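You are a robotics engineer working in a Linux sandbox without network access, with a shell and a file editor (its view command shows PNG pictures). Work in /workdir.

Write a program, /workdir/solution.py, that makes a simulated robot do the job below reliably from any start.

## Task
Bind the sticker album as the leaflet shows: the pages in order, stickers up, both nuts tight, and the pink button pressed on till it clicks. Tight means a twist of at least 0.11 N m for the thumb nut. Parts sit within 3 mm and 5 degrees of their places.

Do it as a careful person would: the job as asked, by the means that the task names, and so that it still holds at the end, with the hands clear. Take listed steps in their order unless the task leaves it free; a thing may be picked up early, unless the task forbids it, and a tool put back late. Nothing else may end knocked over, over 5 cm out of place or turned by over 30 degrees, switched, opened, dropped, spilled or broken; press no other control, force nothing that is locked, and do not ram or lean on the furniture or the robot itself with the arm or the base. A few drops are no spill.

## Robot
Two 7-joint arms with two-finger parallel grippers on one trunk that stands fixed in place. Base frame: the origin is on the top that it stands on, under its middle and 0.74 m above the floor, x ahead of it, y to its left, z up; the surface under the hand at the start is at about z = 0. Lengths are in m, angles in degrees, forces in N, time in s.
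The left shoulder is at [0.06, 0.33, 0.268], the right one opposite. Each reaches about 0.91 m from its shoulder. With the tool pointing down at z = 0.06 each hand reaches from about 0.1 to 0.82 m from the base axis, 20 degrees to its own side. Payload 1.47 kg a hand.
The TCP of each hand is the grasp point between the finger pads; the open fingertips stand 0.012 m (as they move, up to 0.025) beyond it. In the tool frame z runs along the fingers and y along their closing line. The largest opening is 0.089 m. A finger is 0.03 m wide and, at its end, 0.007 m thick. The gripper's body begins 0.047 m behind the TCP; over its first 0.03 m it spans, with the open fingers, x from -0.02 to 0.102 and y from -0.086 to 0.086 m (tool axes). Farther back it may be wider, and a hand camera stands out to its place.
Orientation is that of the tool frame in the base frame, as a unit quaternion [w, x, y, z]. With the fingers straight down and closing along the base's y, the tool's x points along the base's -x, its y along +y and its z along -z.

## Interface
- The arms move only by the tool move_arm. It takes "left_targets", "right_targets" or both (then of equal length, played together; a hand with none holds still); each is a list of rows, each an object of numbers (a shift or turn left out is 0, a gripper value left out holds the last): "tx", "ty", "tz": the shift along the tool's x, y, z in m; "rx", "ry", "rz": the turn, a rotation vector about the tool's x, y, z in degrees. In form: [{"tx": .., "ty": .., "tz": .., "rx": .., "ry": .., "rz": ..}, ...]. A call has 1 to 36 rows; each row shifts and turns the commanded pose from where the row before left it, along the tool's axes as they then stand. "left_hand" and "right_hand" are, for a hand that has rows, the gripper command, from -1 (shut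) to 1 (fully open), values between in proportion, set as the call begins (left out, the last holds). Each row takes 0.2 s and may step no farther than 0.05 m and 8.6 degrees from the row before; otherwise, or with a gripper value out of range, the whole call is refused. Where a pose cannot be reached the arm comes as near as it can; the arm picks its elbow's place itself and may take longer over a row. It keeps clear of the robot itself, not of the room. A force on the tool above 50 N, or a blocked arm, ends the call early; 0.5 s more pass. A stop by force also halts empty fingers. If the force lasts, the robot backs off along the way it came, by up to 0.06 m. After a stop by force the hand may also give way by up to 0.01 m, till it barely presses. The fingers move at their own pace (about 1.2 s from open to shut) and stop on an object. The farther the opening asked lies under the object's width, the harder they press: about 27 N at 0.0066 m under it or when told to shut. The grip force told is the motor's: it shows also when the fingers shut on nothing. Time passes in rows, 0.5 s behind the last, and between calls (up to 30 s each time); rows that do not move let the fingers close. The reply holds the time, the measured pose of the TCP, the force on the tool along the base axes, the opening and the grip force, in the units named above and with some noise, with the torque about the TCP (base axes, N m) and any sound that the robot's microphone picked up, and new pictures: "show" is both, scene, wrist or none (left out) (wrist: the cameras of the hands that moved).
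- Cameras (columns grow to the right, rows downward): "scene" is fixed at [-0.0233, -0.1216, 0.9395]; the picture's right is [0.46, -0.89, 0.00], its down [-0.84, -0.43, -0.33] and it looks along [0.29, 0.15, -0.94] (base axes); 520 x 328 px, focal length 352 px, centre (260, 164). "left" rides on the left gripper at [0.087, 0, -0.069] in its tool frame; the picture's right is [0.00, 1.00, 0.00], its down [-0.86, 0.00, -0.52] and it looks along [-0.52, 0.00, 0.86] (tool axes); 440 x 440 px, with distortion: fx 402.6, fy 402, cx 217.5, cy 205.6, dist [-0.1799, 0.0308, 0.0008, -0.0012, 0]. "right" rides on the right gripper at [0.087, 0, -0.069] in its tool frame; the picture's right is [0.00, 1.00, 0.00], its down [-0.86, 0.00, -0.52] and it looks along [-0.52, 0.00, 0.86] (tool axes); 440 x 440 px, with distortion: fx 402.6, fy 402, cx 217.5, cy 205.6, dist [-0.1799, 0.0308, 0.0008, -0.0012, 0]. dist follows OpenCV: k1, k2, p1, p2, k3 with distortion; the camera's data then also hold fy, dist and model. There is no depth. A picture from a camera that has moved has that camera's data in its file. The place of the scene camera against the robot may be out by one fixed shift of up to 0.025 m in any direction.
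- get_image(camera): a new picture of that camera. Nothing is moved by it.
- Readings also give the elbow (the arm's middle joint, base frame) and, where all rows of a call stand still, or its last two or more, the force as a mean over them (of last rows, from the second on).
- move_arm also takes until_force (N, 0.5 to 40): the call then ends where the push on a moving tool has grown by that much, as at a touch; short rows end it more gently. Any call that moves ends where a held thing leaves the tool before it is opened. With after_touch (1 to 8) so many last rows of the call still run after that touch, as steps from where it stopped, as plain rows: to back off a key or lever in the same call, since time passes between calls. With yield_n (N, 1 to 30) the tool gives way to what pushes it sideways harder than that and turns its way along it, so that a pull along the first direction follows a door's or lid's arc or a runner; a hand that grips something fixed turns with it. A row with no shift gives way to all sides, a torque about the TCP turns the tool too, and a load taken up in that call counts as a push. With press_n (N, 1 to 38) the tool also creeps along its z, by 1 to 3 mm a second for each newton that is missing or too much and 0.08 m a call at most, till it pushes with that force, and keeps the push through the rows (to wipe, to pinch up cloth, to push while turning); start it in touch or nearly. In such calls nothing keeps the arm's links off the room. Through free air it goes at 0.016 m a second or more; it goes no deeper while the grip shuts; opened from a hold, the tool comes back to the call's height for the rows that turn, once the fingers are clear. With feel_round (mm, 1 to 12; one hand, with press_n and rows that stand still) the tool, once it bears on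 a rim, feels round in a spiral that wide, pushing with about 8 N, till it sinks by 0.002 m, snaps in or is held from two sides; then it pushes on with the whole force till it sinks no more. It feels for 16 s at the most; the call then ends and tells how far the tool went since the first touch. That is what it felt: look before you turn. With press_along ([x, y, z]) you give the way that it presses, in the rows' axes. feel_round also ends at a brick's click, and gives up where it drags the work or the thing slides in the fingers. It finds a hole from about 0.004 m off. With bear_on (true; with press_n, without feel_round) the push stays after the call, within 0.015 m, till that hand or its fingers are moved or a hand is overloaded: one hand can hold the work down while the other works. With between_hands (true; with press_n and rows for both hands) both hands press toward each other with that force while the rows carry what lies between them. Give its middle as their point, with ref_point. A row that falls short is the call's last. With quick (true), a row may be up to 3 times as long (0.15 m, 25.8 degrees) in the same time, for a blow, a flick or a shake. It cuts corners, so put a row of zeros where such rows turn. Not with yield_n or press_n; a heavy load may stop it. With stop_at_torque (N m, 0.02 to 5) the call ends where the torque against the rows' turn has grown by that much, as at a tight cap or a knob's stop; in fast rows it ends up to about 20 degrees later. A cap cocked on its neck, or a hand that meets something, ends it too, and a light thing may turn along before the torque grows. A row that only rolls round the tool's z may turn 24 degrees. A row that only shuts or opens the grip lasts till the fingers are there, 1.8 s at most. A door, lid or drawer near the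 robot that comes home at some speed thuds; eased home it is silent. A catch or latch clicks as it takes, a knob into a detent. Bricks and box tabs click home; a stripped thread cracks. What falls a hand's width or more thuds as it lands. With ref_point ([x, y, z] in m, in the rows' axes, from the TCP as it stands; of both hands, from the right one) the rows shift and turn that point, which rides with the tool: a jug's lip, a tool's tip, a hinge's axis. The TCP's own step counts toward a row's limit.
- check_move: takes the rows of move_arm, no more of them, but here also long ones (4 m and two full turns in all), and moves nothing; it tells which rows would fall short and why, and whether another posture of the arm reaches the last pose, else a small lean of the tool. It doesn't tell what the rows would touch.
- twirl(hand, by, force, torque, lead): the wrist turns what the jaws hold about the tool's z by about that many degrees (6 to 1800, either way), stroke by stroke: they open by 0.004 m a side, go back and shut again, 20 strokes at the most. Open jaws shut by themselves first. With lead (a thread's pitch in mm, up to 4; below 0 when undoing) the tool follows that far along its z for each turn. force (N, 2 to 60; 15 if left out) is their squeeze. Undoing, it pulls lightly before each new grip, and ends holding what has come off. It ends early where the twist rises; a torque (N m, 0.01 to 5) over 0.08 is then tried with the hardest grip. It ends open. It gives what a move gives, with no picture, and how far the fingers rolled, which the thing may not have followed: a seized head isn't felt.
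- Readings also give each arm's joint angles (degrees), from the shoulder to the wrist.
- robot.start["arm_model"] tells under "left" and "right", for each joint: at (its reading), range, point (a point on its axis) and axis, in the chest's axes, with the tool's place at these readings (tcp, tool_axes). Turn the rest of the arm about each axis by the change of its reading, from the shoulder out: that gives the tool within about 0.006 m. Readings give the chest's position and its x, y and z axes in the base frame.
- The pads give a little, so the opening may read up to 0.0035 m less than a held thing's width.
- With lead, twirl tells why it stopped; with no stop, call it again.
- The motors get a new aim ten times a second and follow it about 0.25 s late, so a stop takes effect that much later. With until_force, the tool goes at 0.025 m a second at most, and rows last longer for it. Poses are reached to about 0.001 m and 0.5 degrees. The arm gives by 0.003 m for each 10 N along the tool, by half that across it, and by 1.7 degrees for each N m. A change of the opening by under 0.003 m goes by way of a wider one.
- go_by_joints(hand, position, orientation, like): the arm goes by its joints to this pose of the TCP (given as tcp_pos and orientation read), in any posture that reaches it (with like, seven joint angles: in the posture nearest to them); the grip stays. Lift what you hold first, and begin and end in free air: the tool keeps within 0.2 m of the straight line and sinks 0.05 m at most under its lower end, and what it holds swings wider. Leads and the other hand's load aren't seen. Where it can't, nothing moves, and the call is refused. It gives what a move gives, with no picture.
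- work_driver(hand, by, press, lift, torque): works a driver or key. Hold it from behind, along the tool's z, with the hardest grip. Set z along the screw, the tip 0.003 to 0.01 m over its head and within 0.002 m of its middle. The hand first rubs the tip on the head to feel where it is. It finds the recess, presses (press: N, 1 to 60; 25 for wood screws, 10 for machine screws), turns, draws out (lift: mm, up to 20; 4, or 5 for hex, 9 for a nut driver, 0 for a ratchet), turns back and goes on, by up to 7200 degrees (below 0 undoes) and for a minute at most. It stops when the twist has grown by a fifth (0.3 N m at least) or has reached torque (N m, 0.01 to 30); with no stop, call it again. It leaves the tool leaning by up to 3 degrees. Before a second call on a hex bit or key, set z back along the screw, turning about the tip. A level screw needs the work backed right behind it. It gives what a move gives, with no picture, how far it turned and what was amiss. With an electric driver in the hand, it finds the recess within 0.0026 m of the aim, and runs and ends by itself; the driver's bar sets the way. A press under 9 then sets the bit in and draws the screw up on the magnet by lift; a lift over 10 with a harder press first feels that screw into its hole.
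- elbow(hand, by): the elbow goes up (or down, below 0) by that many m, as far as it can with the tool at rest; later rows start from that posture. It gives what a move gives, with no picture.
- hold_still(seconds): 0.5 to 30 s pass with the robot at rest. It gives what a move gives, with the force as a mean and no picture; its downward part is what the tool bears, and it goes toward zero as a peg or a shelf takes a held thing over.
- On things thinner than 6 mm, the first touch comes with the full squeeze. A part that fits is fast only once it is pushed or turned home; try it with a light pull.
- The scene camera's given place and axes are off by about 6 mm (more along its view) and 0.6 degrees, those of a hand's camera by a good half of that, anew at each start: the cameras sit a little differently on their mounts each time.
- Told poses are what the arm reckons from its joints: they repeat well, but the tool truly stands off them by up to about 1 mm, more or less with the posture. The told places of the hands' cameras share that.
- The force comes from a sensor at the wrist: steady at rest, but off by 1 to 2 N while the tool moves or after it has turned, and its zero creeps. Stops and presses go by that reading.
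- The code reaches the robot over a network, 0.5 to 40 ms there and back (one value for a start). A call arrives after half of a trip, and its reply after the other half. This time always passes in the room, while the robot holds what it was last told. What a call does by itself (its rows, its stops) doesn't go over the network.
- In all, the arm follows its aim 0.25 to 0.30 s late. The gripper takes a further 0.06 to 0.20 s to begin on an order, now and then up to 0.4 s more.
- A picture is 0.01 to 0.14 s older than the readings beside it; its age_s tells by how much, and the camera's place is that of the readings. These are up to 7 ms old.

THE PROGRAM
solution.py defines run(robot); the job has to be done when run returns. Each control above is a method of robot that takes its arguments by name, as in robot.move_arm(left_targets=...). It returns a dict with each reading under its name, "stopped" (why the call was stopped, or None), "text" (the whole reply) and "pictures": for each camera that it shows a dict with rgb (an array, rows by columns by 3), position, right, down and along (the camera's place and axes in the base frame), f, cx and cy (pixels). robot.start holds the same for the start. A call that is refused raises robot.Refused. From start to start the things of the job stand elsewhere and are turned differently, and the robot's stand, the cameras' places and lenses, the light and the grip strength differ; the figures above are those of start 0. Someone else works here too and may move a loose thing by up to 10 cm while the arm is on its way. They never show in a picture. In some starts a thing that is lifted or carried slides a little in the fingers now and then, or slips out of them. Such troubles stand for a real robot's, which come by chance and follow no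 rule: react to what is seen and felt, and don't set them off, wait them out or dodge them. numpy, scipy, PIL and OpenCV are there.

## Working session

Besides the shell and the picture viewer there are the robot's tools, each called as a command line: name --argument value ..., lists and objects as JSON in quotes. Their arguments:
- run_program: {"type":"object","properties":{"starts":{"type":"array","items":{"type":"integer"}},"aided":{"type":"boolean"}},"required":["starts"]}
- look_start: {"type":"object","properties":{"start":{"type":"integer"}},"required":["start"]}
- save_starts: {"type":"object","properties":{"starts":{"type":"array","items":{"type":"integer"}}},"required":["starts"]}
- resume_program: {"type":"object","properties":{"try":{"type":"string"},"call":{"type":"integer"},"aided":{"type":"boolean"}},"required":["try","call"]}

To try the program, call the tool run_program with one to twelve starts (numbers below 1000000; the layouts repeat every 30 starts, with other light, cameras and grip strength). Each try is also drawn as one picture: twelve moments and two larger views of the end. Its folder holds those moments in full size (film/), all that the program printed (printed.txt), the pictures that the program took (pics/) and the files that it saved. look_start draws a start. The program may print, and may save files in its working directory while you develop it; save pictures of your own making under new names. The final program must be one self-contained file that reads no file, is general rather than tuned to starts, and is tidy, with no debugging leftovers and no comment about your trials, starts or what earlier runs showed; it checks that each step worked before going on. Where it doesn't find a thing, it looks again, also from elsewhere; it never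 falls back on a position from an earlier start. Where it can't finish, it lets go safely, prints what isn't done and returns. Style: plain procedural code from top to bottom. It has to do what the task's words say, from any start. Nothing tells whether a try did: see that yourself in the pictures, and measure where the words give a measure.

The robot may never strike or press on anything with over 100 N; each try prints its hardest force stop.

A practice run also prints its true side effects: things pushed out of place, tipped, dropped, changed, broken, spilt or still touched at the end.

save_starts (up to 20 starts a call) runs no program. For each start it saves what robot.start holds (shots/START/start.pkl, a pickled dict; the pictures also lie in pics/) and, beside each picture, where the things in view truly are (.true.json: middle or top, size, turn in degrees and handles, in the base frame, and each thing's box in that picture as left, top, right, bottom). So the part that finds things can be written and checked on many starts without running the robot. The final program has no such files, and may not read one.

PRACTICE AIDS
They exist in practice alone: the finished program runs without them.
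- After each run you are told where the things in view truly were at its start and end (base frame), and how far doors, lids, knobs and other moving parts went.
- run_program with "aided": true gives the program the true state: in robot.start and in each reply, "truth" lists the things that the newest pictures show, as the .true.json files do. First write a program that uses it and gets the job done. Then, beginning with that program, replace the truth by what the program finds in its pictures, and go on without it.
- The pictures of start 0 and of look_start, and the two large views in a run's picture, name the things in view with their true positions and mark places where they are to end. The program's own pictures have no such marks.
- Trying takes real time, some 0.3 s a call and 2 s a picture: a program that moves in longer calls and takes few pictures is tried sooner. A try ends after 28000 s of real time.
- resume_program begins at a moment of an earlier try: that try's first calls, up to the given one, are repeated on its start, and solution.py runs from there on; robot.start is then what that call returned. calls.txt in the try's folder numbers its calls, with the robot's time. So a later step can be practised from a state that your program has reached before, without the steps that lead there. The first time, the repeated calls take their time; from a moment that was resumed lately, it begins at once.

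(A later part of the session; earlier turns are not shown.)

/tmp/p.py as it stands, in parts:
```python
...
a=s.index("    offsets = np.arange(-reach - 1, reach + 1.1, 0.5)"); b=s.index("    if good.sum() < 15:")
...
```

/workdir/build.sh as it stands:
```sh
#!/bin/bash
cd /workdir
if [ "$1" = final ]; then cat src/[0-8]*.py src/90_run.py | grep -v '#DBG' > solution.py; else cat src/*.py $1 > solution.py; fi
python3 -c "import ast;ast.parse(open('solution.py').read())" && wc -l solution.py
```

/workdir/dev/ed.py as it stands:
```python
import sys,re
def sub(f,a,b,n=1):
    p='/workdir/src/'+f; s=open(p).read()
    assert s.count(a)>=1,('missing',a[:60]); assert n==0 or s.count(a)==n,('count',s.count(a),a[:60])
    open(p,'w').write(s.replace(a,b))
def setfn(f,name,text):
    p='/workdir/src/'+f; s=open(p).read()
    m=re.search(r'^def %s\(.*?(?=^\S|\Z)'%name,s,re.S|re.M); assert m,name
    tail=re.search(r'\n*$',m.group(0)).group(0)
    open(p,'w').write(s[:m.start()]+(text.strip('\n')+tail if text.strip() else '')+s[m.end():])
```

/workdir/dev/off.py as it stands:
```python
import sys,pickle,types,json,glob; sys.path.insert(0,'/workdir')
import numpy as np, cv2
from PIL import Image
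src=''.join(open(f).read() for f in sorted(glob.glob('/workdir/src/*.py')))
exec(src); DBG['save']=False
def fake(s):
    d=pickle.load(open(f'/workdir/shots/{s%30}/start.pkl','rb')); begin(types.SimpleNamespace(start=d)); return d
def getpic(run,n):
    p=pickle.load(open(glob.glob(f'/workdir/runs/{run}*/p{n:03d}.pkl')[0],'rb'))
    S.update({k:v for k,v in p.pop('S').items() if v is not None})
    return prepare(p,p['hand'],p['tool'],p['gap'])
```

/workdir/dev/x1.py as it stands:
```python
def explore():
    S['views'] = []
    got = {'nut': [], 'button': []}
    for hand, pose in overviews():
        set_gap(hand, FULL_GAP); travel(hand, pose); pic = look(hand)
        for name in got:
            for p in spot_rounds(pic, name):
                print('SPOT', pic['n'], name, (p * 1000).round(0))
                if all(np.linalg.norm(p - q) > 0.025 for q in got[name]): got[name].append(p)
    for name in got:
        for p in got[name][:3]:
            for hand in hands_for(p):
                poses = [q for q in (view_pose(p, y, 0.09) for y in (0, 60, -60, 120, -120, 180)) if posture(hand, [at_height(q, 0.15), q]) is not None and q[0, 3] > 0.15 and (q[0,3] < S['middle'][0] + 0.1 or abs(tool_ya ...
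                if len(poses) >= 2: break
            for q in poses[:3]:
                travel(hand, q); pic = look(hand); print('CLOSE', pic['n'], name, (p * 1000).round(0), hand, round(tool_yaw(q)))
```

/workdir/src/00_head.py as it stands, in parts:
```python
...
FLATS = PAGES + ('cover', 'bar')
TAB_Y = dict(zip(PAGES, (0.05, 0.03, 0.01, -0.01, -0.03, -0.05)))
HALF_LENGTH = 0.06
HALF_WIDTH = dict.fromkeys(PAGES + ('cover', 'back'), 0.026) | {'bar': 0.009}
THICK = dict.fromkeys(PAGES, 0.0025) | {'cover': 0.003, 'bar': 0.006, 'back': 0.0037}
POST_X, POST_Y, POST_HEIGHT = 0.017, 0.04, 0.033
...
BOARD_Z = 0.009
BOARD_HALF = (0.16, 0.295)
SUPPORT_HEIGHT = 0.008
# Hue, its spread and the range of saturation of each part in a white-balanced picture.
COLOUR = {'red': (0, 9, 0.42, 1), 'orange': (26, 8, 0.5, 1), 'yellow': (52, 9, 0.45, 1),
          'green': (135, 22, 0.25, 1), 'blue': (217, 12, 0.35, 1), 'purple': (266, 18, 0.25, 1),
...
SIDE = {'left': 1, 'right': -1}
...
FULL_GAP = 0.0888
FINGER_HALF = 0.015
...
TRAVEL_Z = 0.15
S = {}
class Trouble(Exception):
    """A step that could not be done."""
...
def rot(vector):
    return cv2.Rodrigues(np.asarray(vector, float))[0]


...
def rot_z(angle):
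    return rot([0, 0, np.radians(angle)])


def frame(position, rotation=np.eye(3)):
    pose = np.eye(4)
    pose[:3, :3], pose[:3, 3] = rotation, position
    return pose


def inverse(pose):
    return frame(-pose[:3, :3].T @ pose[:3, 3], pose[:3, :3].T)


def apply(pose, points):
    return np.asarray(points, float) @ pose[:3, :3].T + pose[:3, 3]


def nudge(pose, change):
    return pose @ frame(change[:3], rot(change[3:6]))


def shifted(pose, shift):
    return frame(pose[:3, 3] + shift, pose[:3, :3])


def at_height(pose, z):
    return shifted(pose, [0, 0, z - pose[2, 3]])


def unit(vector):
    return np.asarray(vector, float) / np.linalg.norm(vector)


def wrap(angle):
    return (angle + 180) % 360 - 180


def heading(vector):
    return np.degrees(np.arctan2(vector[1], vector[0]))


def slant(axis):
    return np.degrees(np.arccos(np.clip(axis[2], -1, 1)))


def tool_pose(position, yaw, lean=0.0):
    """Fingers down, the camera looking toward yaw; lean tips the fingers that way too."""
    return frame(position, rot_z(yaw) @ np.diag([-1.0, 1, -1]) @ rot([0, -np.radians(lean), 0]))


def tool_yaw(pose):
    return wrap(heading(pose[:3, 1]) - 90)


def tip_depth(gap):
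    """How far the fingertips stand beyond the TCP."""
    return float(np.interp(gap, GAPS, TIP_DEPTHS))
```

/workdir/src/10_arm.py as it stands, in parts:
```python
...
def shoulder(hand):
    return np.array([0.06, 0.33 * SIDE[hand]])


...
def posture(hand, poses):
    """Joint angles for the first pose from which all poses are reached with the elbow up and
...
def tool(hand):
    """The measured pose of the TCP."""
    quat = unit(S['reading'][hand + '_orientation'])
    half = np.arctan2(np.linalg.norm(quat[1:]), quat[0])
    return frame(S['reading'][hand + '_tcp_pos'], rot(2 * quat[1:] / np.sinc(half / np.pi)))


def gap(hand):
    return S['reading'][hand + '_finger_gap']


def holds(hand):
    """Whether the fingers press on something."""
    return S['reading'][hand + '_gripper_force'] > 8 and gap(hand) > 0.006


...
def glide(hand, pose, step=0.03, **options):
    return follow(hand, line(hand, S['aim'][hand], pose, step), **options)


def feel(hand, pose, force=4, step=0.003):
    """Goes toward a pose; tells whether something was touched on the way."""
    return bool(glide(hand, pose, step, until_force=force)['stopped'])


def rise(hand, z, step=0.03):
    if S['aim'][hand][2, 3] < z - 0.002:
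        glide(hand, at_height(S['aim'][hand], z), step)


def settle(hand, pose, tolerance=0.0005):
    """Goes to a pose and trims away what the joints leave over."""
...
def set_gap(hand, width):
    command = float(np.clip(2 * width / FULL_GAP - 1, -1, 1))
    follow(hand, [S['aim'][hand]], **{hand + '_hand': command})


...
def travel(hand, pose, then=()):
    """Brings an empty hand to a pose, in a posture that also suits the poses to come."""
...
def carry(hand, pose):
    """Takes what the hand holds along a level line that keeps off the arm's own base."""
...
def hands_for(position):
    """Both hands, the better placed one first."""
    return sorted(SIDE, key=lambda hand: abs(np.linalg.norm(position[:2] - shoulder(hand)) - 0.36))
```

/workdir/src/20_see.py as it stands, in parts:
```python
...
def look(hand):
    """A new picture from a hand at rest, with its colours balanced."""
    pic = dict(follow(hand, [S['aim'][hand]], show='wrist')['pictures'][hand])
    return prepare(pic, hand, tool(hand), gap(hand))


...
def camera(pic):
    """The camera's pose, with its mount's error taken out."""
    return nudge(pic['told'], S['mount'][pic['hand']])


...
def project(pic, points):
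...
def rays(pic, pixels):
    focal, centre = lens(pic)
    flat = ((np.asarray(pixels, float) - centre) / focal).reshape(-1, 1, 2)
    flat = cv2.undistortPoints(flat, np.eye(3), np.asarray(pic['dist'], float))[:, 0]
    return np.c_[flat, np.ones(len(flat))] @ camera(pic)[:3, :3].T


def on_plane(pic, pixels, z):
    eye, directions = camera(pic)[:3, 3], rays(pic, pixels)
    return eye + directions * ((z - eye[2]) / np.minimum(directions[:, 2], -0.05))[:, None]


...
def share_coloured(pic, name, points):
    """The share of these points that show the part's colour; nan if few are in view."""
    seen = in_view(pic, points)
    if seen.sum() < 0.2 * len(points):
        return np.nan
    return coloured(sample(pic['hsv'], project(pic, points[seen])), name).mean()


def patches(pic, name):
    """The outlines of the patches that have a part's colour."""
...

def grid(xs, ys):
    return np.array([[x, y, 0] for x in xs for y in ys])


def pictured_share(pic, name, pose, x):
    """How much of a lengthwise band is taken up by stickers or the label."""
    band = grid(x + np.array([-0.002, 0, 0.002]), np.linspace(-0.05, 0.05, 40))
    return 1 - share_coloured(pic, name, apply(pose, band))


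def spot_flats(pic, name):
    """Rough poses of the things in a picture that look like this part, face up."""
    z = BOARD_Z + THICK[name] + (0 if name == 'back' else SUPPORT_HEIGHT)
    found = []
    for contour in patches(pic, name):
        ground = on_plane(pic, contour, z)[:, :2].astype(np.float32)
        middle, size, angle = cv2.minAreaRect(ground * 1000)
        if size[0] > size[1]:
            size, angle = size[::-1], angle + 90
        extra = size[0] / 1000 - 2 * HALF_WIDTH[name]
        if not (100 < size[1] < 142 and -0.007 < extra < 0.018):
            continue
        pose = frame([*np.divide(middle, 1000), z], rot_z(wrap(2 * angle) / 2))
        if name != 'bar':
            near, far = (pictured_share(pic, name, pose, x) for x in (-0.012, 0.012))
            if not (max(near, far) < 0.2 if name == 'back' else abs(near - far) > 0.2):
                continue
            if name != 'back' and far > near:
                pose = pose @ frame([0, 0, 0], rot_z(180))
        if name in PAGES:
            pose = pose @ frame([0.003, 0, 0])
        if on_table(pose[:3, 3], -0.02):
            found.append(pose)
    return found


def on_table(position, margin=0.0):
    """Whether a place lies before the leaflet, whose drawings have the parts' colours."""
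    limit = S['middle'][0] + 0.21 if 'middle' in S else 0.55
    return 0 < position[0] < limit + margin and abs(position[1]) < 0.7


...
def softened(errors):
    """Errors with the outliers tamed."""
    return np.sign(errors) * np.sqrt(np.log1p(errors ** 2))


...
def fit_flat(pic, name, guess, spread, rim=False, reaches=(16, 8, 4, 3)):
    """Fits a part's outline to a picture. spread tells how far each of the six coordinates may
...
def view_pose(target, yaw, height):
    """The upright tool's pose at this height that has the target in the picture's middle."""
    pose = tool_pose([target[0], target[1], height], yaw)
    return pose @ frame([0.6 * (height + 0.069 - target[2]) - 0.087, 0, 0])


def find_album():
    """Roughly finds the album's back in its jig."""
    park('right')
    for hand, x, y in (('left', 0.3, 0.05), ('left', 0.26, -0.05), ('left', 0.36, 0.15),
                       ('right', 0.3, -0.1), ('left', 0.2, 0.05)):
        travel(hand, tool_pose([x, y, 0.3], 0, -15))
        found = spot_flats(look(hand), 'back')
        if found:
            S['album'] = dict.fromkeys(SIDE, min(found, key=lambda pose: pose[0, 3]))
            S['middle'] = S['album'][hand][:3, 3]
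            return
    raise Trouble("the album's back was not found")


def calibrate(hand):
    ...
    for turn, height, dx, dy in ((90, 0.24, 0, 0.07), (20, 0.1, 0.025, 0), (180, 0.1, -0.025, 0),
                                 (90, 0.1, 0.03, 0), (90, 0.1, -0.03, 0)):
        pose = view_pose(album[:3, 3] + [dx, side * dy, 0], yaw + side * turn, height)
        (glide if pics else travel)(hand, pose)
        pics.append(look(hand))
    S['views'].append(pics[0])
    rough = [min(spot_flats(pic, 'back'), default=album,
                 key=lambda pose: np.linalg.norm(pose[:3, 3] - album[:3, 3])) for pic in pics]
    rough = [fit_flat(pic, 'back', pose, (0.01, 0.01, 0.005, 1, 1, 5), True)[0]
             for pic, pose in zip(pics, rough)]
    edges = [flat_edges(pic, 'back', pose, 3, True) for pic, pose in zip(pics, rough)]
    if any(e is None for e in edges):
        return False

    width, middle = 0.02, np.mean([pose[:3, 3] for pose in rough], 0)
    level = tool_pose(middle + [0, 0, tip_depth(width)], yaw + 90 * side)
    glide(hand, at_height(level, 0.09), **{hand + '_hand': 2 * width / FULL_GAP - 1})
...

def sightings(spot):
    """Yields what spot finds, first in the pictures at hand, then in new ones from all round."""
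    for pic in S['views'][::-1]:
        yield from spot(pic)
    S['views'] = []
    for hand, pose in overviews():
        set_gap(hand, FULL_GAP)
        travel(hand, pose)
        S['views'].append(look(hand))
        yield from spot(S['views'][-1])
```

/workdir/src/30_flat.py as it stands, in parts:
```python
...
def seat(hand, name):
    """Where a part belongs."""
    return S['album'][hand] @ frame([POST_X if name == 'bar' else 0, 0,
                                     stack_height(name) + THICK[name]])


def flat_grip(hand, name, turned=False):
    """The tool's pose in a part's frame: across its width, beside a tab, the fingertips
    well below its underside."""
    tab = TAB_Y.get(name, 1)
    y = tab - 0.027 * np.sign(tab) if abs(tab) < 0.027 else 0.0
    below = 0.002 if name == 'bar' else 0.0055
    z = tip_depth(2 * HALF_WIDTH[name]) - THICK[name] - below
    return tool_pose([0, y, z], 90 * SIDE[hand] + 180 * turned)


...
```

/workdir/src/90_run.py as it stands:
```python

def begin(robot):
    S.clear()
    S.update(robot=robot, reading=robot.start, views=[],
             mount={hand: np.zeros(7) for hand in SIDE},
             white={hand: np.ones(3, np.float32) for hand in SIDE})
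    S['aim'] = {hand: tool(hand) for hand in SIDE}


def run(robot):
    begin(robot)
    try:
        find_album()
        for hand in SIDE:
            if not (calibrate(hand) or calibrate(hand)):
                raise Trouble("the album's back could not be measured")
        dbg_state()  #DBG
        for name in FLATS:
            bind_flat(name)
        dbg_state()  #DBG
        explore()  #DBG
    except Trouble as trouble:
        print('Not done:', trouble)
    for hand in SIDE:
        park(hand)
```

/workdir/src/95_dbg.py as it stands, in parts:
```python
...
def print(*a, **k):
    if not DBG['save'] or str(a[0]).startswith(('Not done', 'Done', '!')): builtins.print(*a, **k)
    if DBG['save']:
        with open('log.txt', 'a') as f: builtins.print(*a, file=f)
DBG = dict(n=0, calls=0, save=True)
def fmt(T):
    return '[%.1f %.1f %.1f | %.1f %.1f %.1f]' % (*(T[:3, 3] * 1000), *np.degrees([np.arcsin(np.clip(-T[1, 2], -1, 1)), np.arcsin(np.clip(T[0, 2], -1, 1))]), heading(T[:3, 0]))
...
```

```bash
cd /workdir && cat > /tmp/e.py <<'EOF'
exec(open('/workdir/dev/ed.py').read())
setfn('20_see.py','spot_flats','''
def fit_patch(pic, name, contour, guess):
    """Lifts and tilts a rough pose till the part's outline lies on a patch's. Gives the pose and
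    the share of the patch's outline that agrees."""
    eye, directions = camera(pic)[:3, 3], rays(pic, contour[::max(1, len(contour) // 100)])
    spread = np.array([0.01, 0.01, 0.006, 0.08, 0.08, 0.1])

    def outside(change):
        back = inverse(nudge(guess, change) @ frame([0, 0, -THICK[name] / 2]))
        start, ways = apply(back, eye), directions @ back[:3, :3].T
        local = start[:2] - ways[:, :2] * start[2] / np.minimum(ways[:, 2:], -0.05)
        return (np.abs(local) - [HALF_WIDTH[name], HALF_LENGTH]).max(1)

    change = np.zeros(6)
    for soft in (0.004, 0.0015):
        change = least_squares(lambda x: np.r_[softened(outside(x) / soft), 0.7 * x / spread],
                               change, x_scale=spread, max_nfev=15).x
    return nudge(guess, change), np.mean(np.abs(outside(change)) < 0.0025)


def spot_flats(pic, name):
    """Rough poses of the things in a picture that look like this part, face up."""
    z, found = rest_height(name), []
    for contour in patches(pic, name):
        ground = on_plane(pic, contour, z)[:, :2].astype(np.float32)
        middle, size, angle = cv2.minAreaRect(ground * 1000)
        if size[0] > size[1]:
            size, angle = size[::-1], angle + 90
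        if not (90 < size[1] < 160 and 0.7 < size[0] / 2000 / HALF_WIDTH[name] < 2.2):
            continue
        pose = frame([*np.divide(middle, 1000), z], rot_z(wrap(2 * angle) / 2))
        pose, share = fit_patch(pic, name, contour, pose)
        if share < 0.6 or not on_table(pose[:3, 3], -0.02) or not -0.008 < pose[2, 3] < 0.06:
            continue
        if name != 'bar':
            near, far = (pictured_share(pic, name, pose, x) for x in (-0.012, 0.012))
            if not (max(near, far) < 0.2 if name == 'back' else abs(near - far) > 0.2):
                continue
            if name != 'back' and far > near:
                pose = pose @ frame([0, 0, 0], rot_z(180))
        found.append(pose)
    return found
''')
sub('20_see.py','''def grid(''','''def rest_height(name):
    """The height of a part's top as it is laid out."""
    return BOARD_Z + THICK[name] + (0 if name == 'back' else SUPPORT_HEIGHT)


def grid(''')
sub('20_see.py','''S['album'] = dict.fromkeys(SIDE, min(found, key=lambda pose: pose[0, 3]))
            S['middle'] = S['album'][hand][:3, 3]''','''pose = min(found, key=lambda pose: pose[0, 3])
            S['middle'] = np.r_[pose[:2, 3], rest_height('back')]
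            S['album'] = dict.fromkeys(SIDE, frame(S['middle'], rot_z(heading(pose[:3, 0]))))''')
sub('20_see.py',"""    rough = [fit_flat(pic, 'back', pose, (0.01, 0.01, 0.005, 1, 1, 5), True)[0]""",
"""    rough = [fit_flat(pic, 'back', pose, (0.01, 0.01, 0.005, 3, 3, 5), True)[0]""")
sub('20_see.py','''def sightings(''','''def glance(hand):
    """Looks round from higher up, for a thing that is no longer where it was."""
    set_gap(hand, FULL_GAP)
    now = S['aim'][hand]
    glide(hand, tool_pose([now[0, 3], now[1, 3], max(now[2, 3], 0.25)], tool_yaw(now)))
    S['views'] = [look(hand)]


def sightings(''')
s=open('/workdir/src/30_flat.py').read()
s=s[:s.index('def flat_grip')]+'''def flat_grip(name, pose, station, yaw):
    """The upright tool's pose across a part's width at a station along it, the fingertips well
    below its underside."""
    edges = apply(pose, grid([-HALF_WIDTH[name], HALF_WIDTH[name]], [station]))
    tips = edges[:, 2].min() - THICK[name] - (0.003 if name == 'bar' else 0.0055)
    z = tips + tip_depth(2 * HALF_WIDTH[name])
    return tool_pose([*edges.mean(0)[:2], z], heading(pose[:3, 1]) - 90 + yaw)


def plan_flat(name, pose, station):
    """A hand and its yaw against the part, with which that can be both taken and put in."""
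    if name == 'bar' and pose[0, 0] < 0:
        pose = pose @ frame([0, 0, 0], rot_z(180))
    for turn in (90, -90):
        for hand in hands_for(pose[:3, 3]):
            take = flat_grip(name, pose, station, turn * SIDE[hand])
            put = flat_grip(name, seat(hand, name), station, turn * SIDE[hand])
            if (posture(hand, [at_height(take, TRAVEL_Z), at_height(take, 0.1), take]) is not None
                    and posture(hand, [put]) is not None and clearance(take, 0.07, False) > 0):
                return hand, turn * SIDE[hand]
    return None, None


def measure_flat(hand, name, guess):
    """The exact pose of a part that lies under the hand, or None."""
    pic = look(hand)
    near = [pose for pose in spot_flats(pic, name)
            if np.linalg.norm(pose[:3, 3] - guess[:3, 3]) < 0.03]
    pose = (near + [guess])[0]
    if name == 'bar' and pose[:3, 0] @ guess[:3, 0] < 0:
        pose = pose @ frame([0, 0, 0], rot_z(180))
    pose, score = fit_flat(pic, name, pose, (0.005, 0.005, 0.005, 4, 4, 5), reaches=(10, 5, 3))
    if slant(pose[:3, 2]) < 4 and abs(pose[2, 3] - rest_height(name)) < 0.005:
        eye = camera(pic)[:3, 3]
        place = eye + (pose[:3, 3] - eye) * (rest_height(name) - eye[2]) / (pose[2, 3] - eye[2])
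        level, fit = fit_flat(pic, name, frame(place, rot_z(heading(pose[:3, 0]))),
                              (0.005, 0.005, 0.0001, 0.05, 0.05, 5), reaches=(5, 3))
        if fit > score - 0.15:
            pose, score = level, max(fit, score)
    inside = apply(pose, grid([0.004], np.linspace(-0.055, 0.055, 30)) * [name != 'bar', 1, 1])
    return pose if score > 0.55 and share_coloured(pic, name, inside) > 0.4 else None


def take_flat(name, pose):
    """Looks at a part from close by and picks it up. Gives the hand and the part's pose in it."""
    width = 2 * HALF_WIDTH[name]
    if name == 'bar' and pose[0, 0] < 0:
        pose = pose @ frame([0, 0, 0], rot_z(180))
    for station in (0, -0.017, 0.017, -0.036, 0.036):
        if abs(station - TAB_Y.get(name, 1)) < 0.0255:
            continue
        hand, yaw = plan_flat(name, pose, station)
        if hand is None:
            continue
        take = flat_grip(name, pose, station, yaw)
        set_gap(hand, FULL_GAP)
        travel(hand, at_height(flat_grip(name, pose, 0, yaw), max(0.11, take[2, 3] + 0.06)), [take])
        pose = measure_flat(hand, name, pose)
        if pose is None:
            break
        take = flat_grip(name, pose, station, yaw)
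        across = width * np.hypot(*pose[:2, 0])
        top = take[2, 3] + 0.02 + width * abs(pose[2, 0]) + 0.03 * abs(pose[2, 1])
        glide(hand, at_height(take, top), **{hand + '_hand': 2 * (across + 0.01) / FULL_GAP - 1})
        if feel(hand, take):
            growth = tip_depth(across) - tip_depth(gap(hand))
            glide(hand, shifted(S['aim'][hand], [0, 0, growth]))
        if tool(hand)[2, 3] < take[2, 3] + 0.009:
            set_gap(hand, across - 0.012)
            if holds(hand) and across - 0.006 < gap(hand) < width + 0.003:
                held = inverse(tool(hand)) @ pose
                S['home'].setdefault(name, pose)
                rise(hand, tool(hand)[2, 3] + 0.01, 0.005)
                return hand, held
            set_gap(hand, width + 0.01)
        rise(hand, 0.1)
    return None, None


def measure_held(hand, name, held):
    """The pose of a flat part in the hand, where it may have slid, or None."""
    pic = look(hand)
    kept, kept_score = fit_flat(pic, name, tool(hand) @ held, (0.002, 0.005, 0.0005, 0.5, 2, 2),
                                reaches=(10, 5, 3))
    best, best_score = kept, kept_score + 0.08 * (kept_score > 0.7)
    for slide, sink, tip in ((0, 0, 0), (0, -0.004, 0), (0.006, 0, 0), (-0.006, 0, 0), (0, 0, 8),
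                             (0, 0, -8), (0, 0.004, 0), (0.013, 0, 0), (-0.013, 0, 0),
                             (0, 0, 17), (0, 0, -17)):
        if best_score > 0.9:
            break
        guess = tool(hand) @ held @ frame([0, slide, sink], rot([np.radians(tip), 0, 0]))
        pose, score = fit_flat(pic, name, guess, (0.002, 0.01, 0.004, 10, 4, 2))
        if score > best_score:
            best, best_score = pose, score
    return inverse(tool(hand)) @ best if best_score > 0.6 else None


def tips_height(hand, pose):
    """The height of the lowest fingertip corner with the tool at a pose."""
    reach = gap(hand) / 2 + 0.007
    corners = grid([-FINGER_HALF, FINGER_HALF], [-reach, reach]) + [0, 0, tip_depth(gap(hand))]
    return apply(pose, corners)[:, 2].min()


def thread_flat(hand, name, held):
    """Lowers the held part over the posts, till the fingertips are just above the stack."""
    target = seat(hand, name)
    tips = S['album'][hand][2, 3] + POST_HEIGHT
    over = at_height(S['album'][hand], tips + THICK[name] + 0.014)
    rise(hand, (over @ inverse(held))[2, 3])
    if holds(hand):
        carry(hand, over @ inverse(held))
    for offset in ((0, 0), (0, 0), (0, 0.0012), (0, -0.0012), (0.0012, 0), (-0.0012, 0)):
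        held = measure_held(hand, name, held) if holds(hand) else None
        if held is None:
            return False
        print('HELD', name, fmt(inverse(held)))  #DBG
        aim = shifted(target, [*offset, 0]) @ inverse(held)
        start = shifted(aim, [0, 0, tips + THICK[name] + 0.002 - target[2, 3]])
        glide(hand, shifted(start, [0, 0, 0.008]), 0.01)
        if not feel(hand, start, 5, 0.004):
            settle(hand, start)
            if not feel(hand, shifted(start, [0, 0, -0.008]), 7, 0.001):
                short = target[2, 3] - THICK[name] + 0.001 - tips_height(hand, aim)
                feel(hand, shifted(aim, [0, 0, max(short, 0)]), 7, 0.003)
                return True
        print('BLOCKED', name)  #DBG
        rise(hand, start[2, 3] + 0.012, 0.004)
        glide(hand, over @ inverse(held), 0.01)
    return False


def is_seated(hand, name):
    """Looks whether a part lies in its place."""
    target = seat(hand, name)
    rise(hand, 0.085, 0.01)
    glide(hand, view_pose(target[:3, 3], tool_yaw(S['aim'][hand]), 0.11), **{hand + '_hand': 1})
    pic = look(hand)
    pose, score = fit_flat(pic, name, target, (0.003, 0.003, 0.003, 3, 3, 3), True, (6, 4, 3))
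    miss = inverse(target) @ pose
    margin = apply(target, grid([HALF_WIDTH[name] - 0.004], np.linspace(-0.055, 0.055, 30)))
    print('SEAT', name, fmt(miss), '%.2f %.2f' % (score, share_coloured(pic, name, margin)))  #DBG
    return (score > 0.45 and np.linalg.norm(miss[:2, 3]) < 0.003 and abs(miss[2, 3]) < 0.004
            and slant(miss[:3, 2]) < 3.5 and share_coloured(pic, name, margin) > 0.6)


def put_back(hand, name, held):
    """Lays a part down where it was first found."""
    pose = S['home'][name] @ inverse(held)
    rise(hand, 0.09)
    carry(hand, at_height(pose, 0.09))
    glide(hand, shifted(pose, [0, 0, 0.015]))
    feel(hand, shifted(pose, [0, 0, -0.004]))


def bind_flat(name):
    """Puts a page, the cover or the bar on the posts."""
    for _ in range(8):
        hand = None
        for guess in sightings(lambda pic: spot_flats(pic, name)):
            hand, held = take_flat(name, guess)
            if hand:
                break
        if hand is None:
            break
        threaded = thread_flat(hand, name, held)
        if not threaded and holds(hand):
            put_back(hand, name, held)
        if holds(hand):
            set_gap(hand, gap(hand) + 0.008)
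        if threaded and is_seated(hand, name):
            return
        print('NOT SEATED', name, threaded)  #DBG
        rise(hand, 0.1)
        glance(hand)
    raise Trouble(f'the {name} part is not on the posts')
'''
s=s.replace("""    if name == 'bar' and pose[0, 0] < 0:
        pose = pose @ frame([0, 0, 0], rot_z(180))
    for turn in""","    for turn in")
open('/workdir/src/30_flat.py','w').write(s)
sub('90_run.py',"views=[],","views=[], home={},")
open('/workdir/src/15_room.py','w').write('''

# ---------------------------------------------------------------- the room

def floor_at(position):
    """The height of the board or, beside it, of the table."""
    return BOARD_Z * np.all(np.abs(position[..., :2] - S['middle'][:2]) < BOARD_HALF, axis=-1)


def clearance(pose, opening, low=True):
    return 1
''')
EOF
python3 /tmp/e.py; cat > /tmp/c.py <<'EOF'
exec(open('/workdir/dev/off.py').read())
import time
fake(0)
for run,ns,names in (('010_start14',range(1,31),['orange']),('010_start9',range(19,24),['yellow']),('010_start6',range(36,48),['bar']),('010_start8',(2,7),FLATS),('010_start8',(1,2,3,4),['back'])):
  for n in ns:
    try: pic=getpic(run,n)
    except IndexError: continue
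    for name in names:
        t=time.time(); f=spot_flats(pic,name)
        if f: print(run,n,name,[fmt(p) for p in f],'%.2fs'%(time.time()-t))
EOF
python3 /tmp/c.py
```

```text
010_start14 15 orange ['[476.0 335.7 18.2 | 0.5 0.2 0.3]'] 0.01s
010_start14 16 orange ['[407.7 186.7 21.8 | 2.4 -6.3 24.8]'] 0.01s
010_start14 23 orange ['[408.6 188.3 20.0 | 3.0 -5.9 25.5]'] 0.02s
010_start14 27 orange ['[411.1 186.6 20.6 | 2.7 -6.5 23.1]'] 0.02s
010_start9 22 yellow ['[291.3 -75.9 17.4 | -7.4 2.9 -0.8]'] 0.01s
010_start6 39 bar ['[341.2 72.5 31.1 | -0.4 12.1 -1.0]'] 0.02s
010_start8 2 purple ['[374.0 330.3 24.3 | 0.8 -0.4 -0.4]'] 0.02s
010_start8 2 cover ['[482.7 109.1 20.5 | -0.0 -0.5 0.1]'] 0.02s
010_start8 2 bar ['[256.7 107.5 26.9 | -0.2 -0.1 0.2]'] 0.01s
010_start8 7 blue ['[468.6 -109.8 22.9 | -0.3 0.0 -0.3]'] 0.02s
010_start8 7 cover ['[477.6 111.8 19.9 | 0.0 -0.0 -0.1]'] 0.02s
010_start8 7 bar ['[251.3 113.1 26.8 | -0.4 -2.3 -0.4]'] 0.03s
010_start8 1 back ['[373.8 112.3 9.2 | 0.7 3.9 0.5]'] 0.02s
010_start8 2 back ['[372.0 110.2 8.4 | 1.8 5.5 0.5]'] 0.02s
010_start8 3 back ['[369.5 110.8 16.3 | -0.5 0.8 0.1]'] 0.02s
010_start8 4 back ['[374.5 109.6 16.5 | -0.1 -0.5 0.2]'] 0.01s
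```

```bash
cd /workdir && grep -E '^(SPOT|CLOSE)' runs/010_start8/log.txt; cat > /tmp/c.py <<'EOF'
exec(open('/workdir/dev/off.py').read())
fake(0)
ims=[]
for n in (36,37):
    pic=getpic('010_start8',n); a=S['album'][pic['hand']]
    xs=np.arange(-0.2,0.25,0.0005); ys=np.arange(-0.32,0.32,0.0005)
    P=np.array([[x,y,0.017-0.0127] for x in xs[::-1] for y in ys[::-1]])
    uv=project(pic,apply(a,P)).reshape(len(xs),len(ys),2).astype(np.float32)
    im=cv2.remap(pic['rgb'],uv[...,0],uv[...,1],cv2.INTER_CUBIC)
    for x in np.arange(-0.15,0.25,0.05):
        for y in np.arange(-0.3,0.31,0.05): cv2.circle(im,(int((0.32-y)/0.0005),int((0.25-x)/0.0005)),2,(255,0,0),-1)
    ims.append(im)
Image.fromarray(ims[0]).save('out/a.png')
EOF
python3 /tmp/c.py
```

```text
SPOT 36 nut [566. 273.   7.]
SPOT 36 nut [429. 210.  16.]
SPOT 36 button [349.  -4.  16.]
SPOT 37 nut [429. 208.  16.]
SPOT 37 nut [565. 274.   7.]
SPOT 37 button [350.  -3.  16.]
SPOT 38 nut [565. 272.   7.]
SPOT 38 nut [430. 209.  16.]
SPOT 38 button [349.  -5.  16.]
SPOT 39 nut [427. 209.  16.]
SPOT 39 button [348.  -4.  16.]
SPOT 40 nut [566. 273.   7.]
SPOT 40 nut [430. 208.  16.]
SPOT 41 button [348.  -5.  16.]
SPOT 43 button [348.  -4.  16.]
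SPOT 44 nut [429. 209.  16.]
SPOT 44 button [349.  -4.  16.]
CLOSE 46 nut [566. 273.   7.] left 0
CLOSE 47 nut [566. 273.   7.] left 60
CLOSE 48 nut [566. 273.   7.] left -60
CLOSE 49 nut [429. 210.  16.] left 0
CLOSE 50 nut [429. 210.  16.] left 60
CLOSE 51 nut [429. 210.  16.] left -60
CLOSE 52 button [349.  -4.  16.] right 0
CLOSE 53 button [349.  -4.  16.] right -60
CLOSE 54 button [349.  -4.  16.] right 120
```

View /workdir/out/a.png

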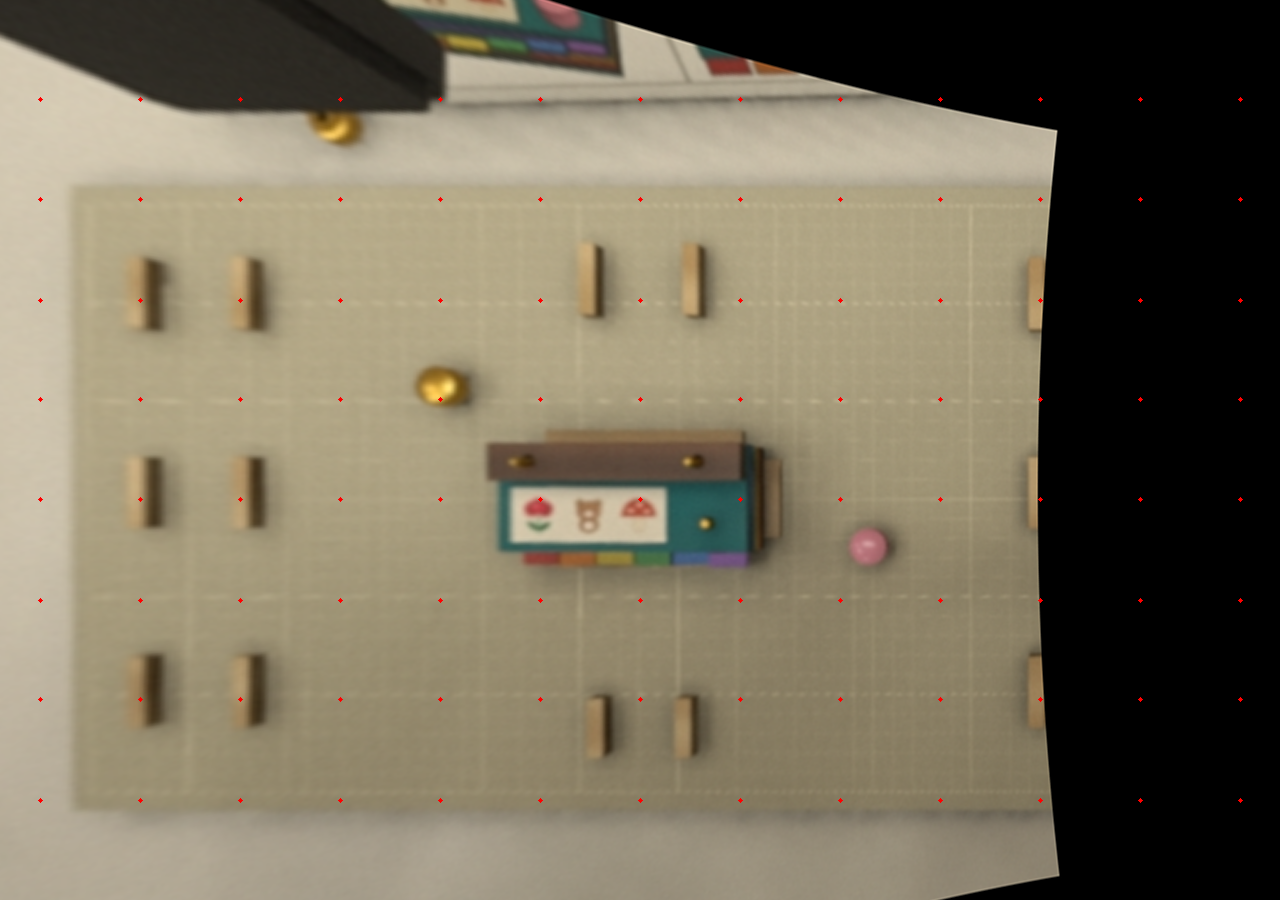

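```bash
cd /workdir && cat > dev/crops.py <<'EOF'
exec(open('/workdir/dev/off.py').read())
import re
fake(0); ims=[]
for run in sys.argv[1:]:
    for l in open(glob.glob(f'runs/{run}*/log.txt')[0]):
        m=re.match(r'CLOSE (\d+) (\w+) \[(.*)\]',l)
        if not m: continue
        pic=getpic(run,int(m[1])); p=np.array(m[3].split(),float)/1000
        u,v=project(pic,p[None])[0]
        im=cv2.getRectSubPix(pic['rgb'],(76,76),(float(u),float(v)))
        im=cv2.resize(im,None,fx=3.2,fy=3.2,interpolation=cv2.INTER_CUBIC)
        cv2.putText(im,run[-2:]+' '+m[1],(3,14),0,0.5,(0,0,255),1); ims.append(im)
while len(ims)%6: ims.append(ims[0]*0)
Image.fromarray(np.vstack([np.hstack(ims[i:i+6]) for i in range(0,len(ims),6)])).save('out/a.png')
EOF
python3 dev/crops.py 010_start8
```

```text
(no output)
```

View /workdir/out/a.png

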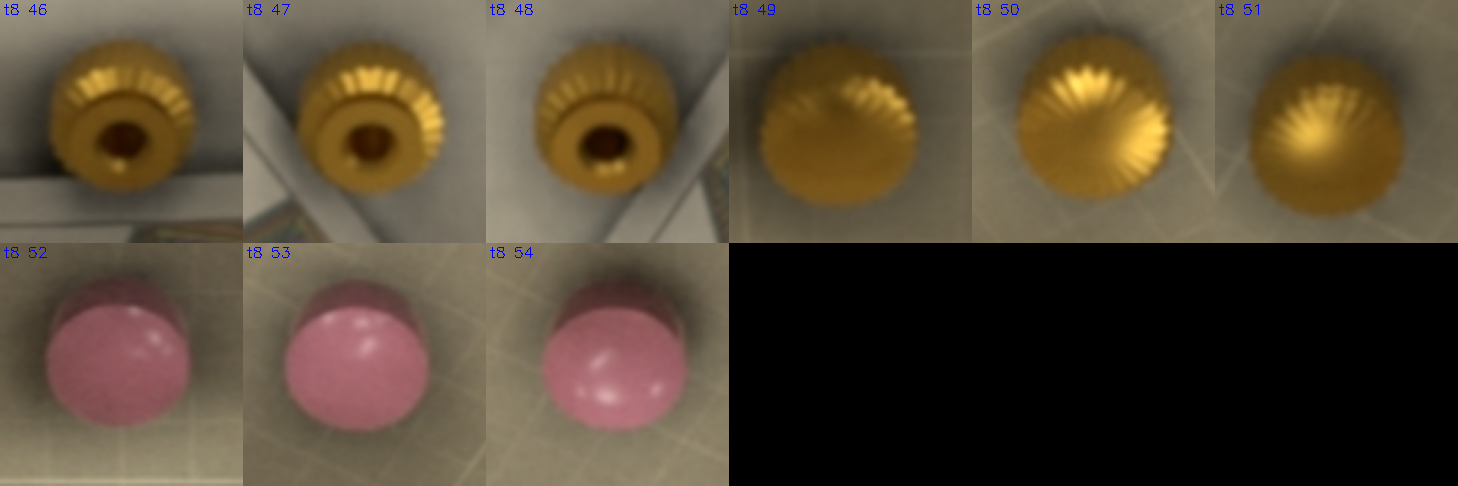

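```bash
cd /workdir && cat > src/15_room.py <<'EOF'


# ---------------------------------------------------------------- the room

def floor_at(points):
    """The height of the board or, beside it, of the table."""
    return BOARD_Z * np.all(np.abs(points[..., :2] - S['middle'][:2]) < BOARD_HALF, axis=-1)


def tall_at(points):
    """The height of the leaning leaflet, the camera's post and the arms' bases."""
    x, y = (points[:, :2] - S['middle'][:2]).T
    height = np.clip((x - S['leaflet']) * LEAFLET_SLOPE, 0, 0.28) * (np.abs(y) < 0.33)
    for x_most, y_most, top in ((0.085, 0.05, 0.12), (0.04, 0.04, 1.0)):
        height[(points[:, 0] < x_most) & (np.abs(points[:, 1]) < y_most)] = top
    for hand in SIDE:
        height[np.linalg.norm(points[:, :2] - shoulder(hand), axis=1) < 0.075] = 0.35
    return height


def low_at(points):
    """The height of the board and of what stands on it."""
    height = floor_at(points)
    for pose in S['home'].values():
        x, y, _ = np.abs(apply(inverse(pose), points)).T
        height[(x < 0.02) & (np.abs(y - 0.025) < 0.007)] = BOARD_Z + SUPPORT_HEIGHT
    for place in S['others']:
        height[np.linalg.norm(points[:, :2] - place[:2], axis=1) < 0.014] = place[2] + 0.011
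    x, y, _ = np.abs(apply(inverse(S['album']['left']), points)).T
    height[(x < 0.036) & (y < 0.07)] = S['middle'][2] + POST_HEIGHT + 0.006
    return height


def hand_points(opening):
    """Points on the outside of the fingers, the gripper and the wrist, in the tool's frame."""
    tip, across = tip_depth(opening), np.linspace(-FINGER_HALF, FINGER_HALF, 7)
    parts = [grid(across, [-opening / 2 - thick, opening / 2 + thick]) + [0, 0, tip - up]
             for thick, up in ((0, 0), (0.004, 0), (0.008, 0), (0.013, 0.016), (0.03, 0.04))]
    parts += [grid(np.linspace(-0.02, 0.102, 7), np.linspace(-0.086, 0.086, 9)) + [0, 0, z]
              for z in (-0.047, -0.077)]
    parts += [grid([-0.05, 0, 0.05, 0.12], [-0.05, 0, 0.05]) + [0, 0, z]
              for z in (-0.11, -0.16, -0.22)]
    return np.vstack(parts)


def clearance(pose, opening, low=True):
    """How far the hand at a pose is above the things under it."""
    points = apply(pose, hand_points(opening))
    return (points[:, 2] - np.maximum(tall_at(points), low_at(points) if low else -1)).min()
EOF
cat > /tmp/e.py <<'EOF'
exec(open('/workdir/dev/ed.py').read())
sub('00_head.py','SUPPORT_HEIGHT = 0.008\n','SUPPORT_HEIGHT = 0.008\nLEAFLET_FOOT, LEAFLET_SLOPE = 0.18, 1.37\n')
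sub('20_see.py','''def grid(xs, ys):
    return np.array([[x, y, 0] for x in xs for y in ys])


''','')
sub('00_head.py','''def unit(''','''def grid(xs, ys):
    return np.array([[x, y, 0.0] for x in xs for y in ys])


def unit(''')
sub('90_run.py',"home={},","home={}, others=[], leaflet=LEAFLET_FOOT,")
sub('15_room.py',"    return (points[:, 2] - np.maximum(tall_at(points), low_at(points) if low else -1)).min()",
"""    tall = tall_at(points)
    return (points[:, 2] - (np.maximum(tall, low_at(points)) if low else tall - (tall == 0))).min()""")
EOF
python3 /tmp/e.py; sed -i 's/view_pose(p, y, 0.09)/view_pose(p, y, 0.075)/; s/and q\[0, 3\] > 0.15 and .*< 70)\]/and clearance(q, FULL_GAP) > 0.005]/' dev/x1.py; grep -n clearance dev/x1.py | cut -c1-50; ./build.sh dev/x1.py
```

```text
13:                poses = [q for q in (view_pose(
1041 solution.py
```

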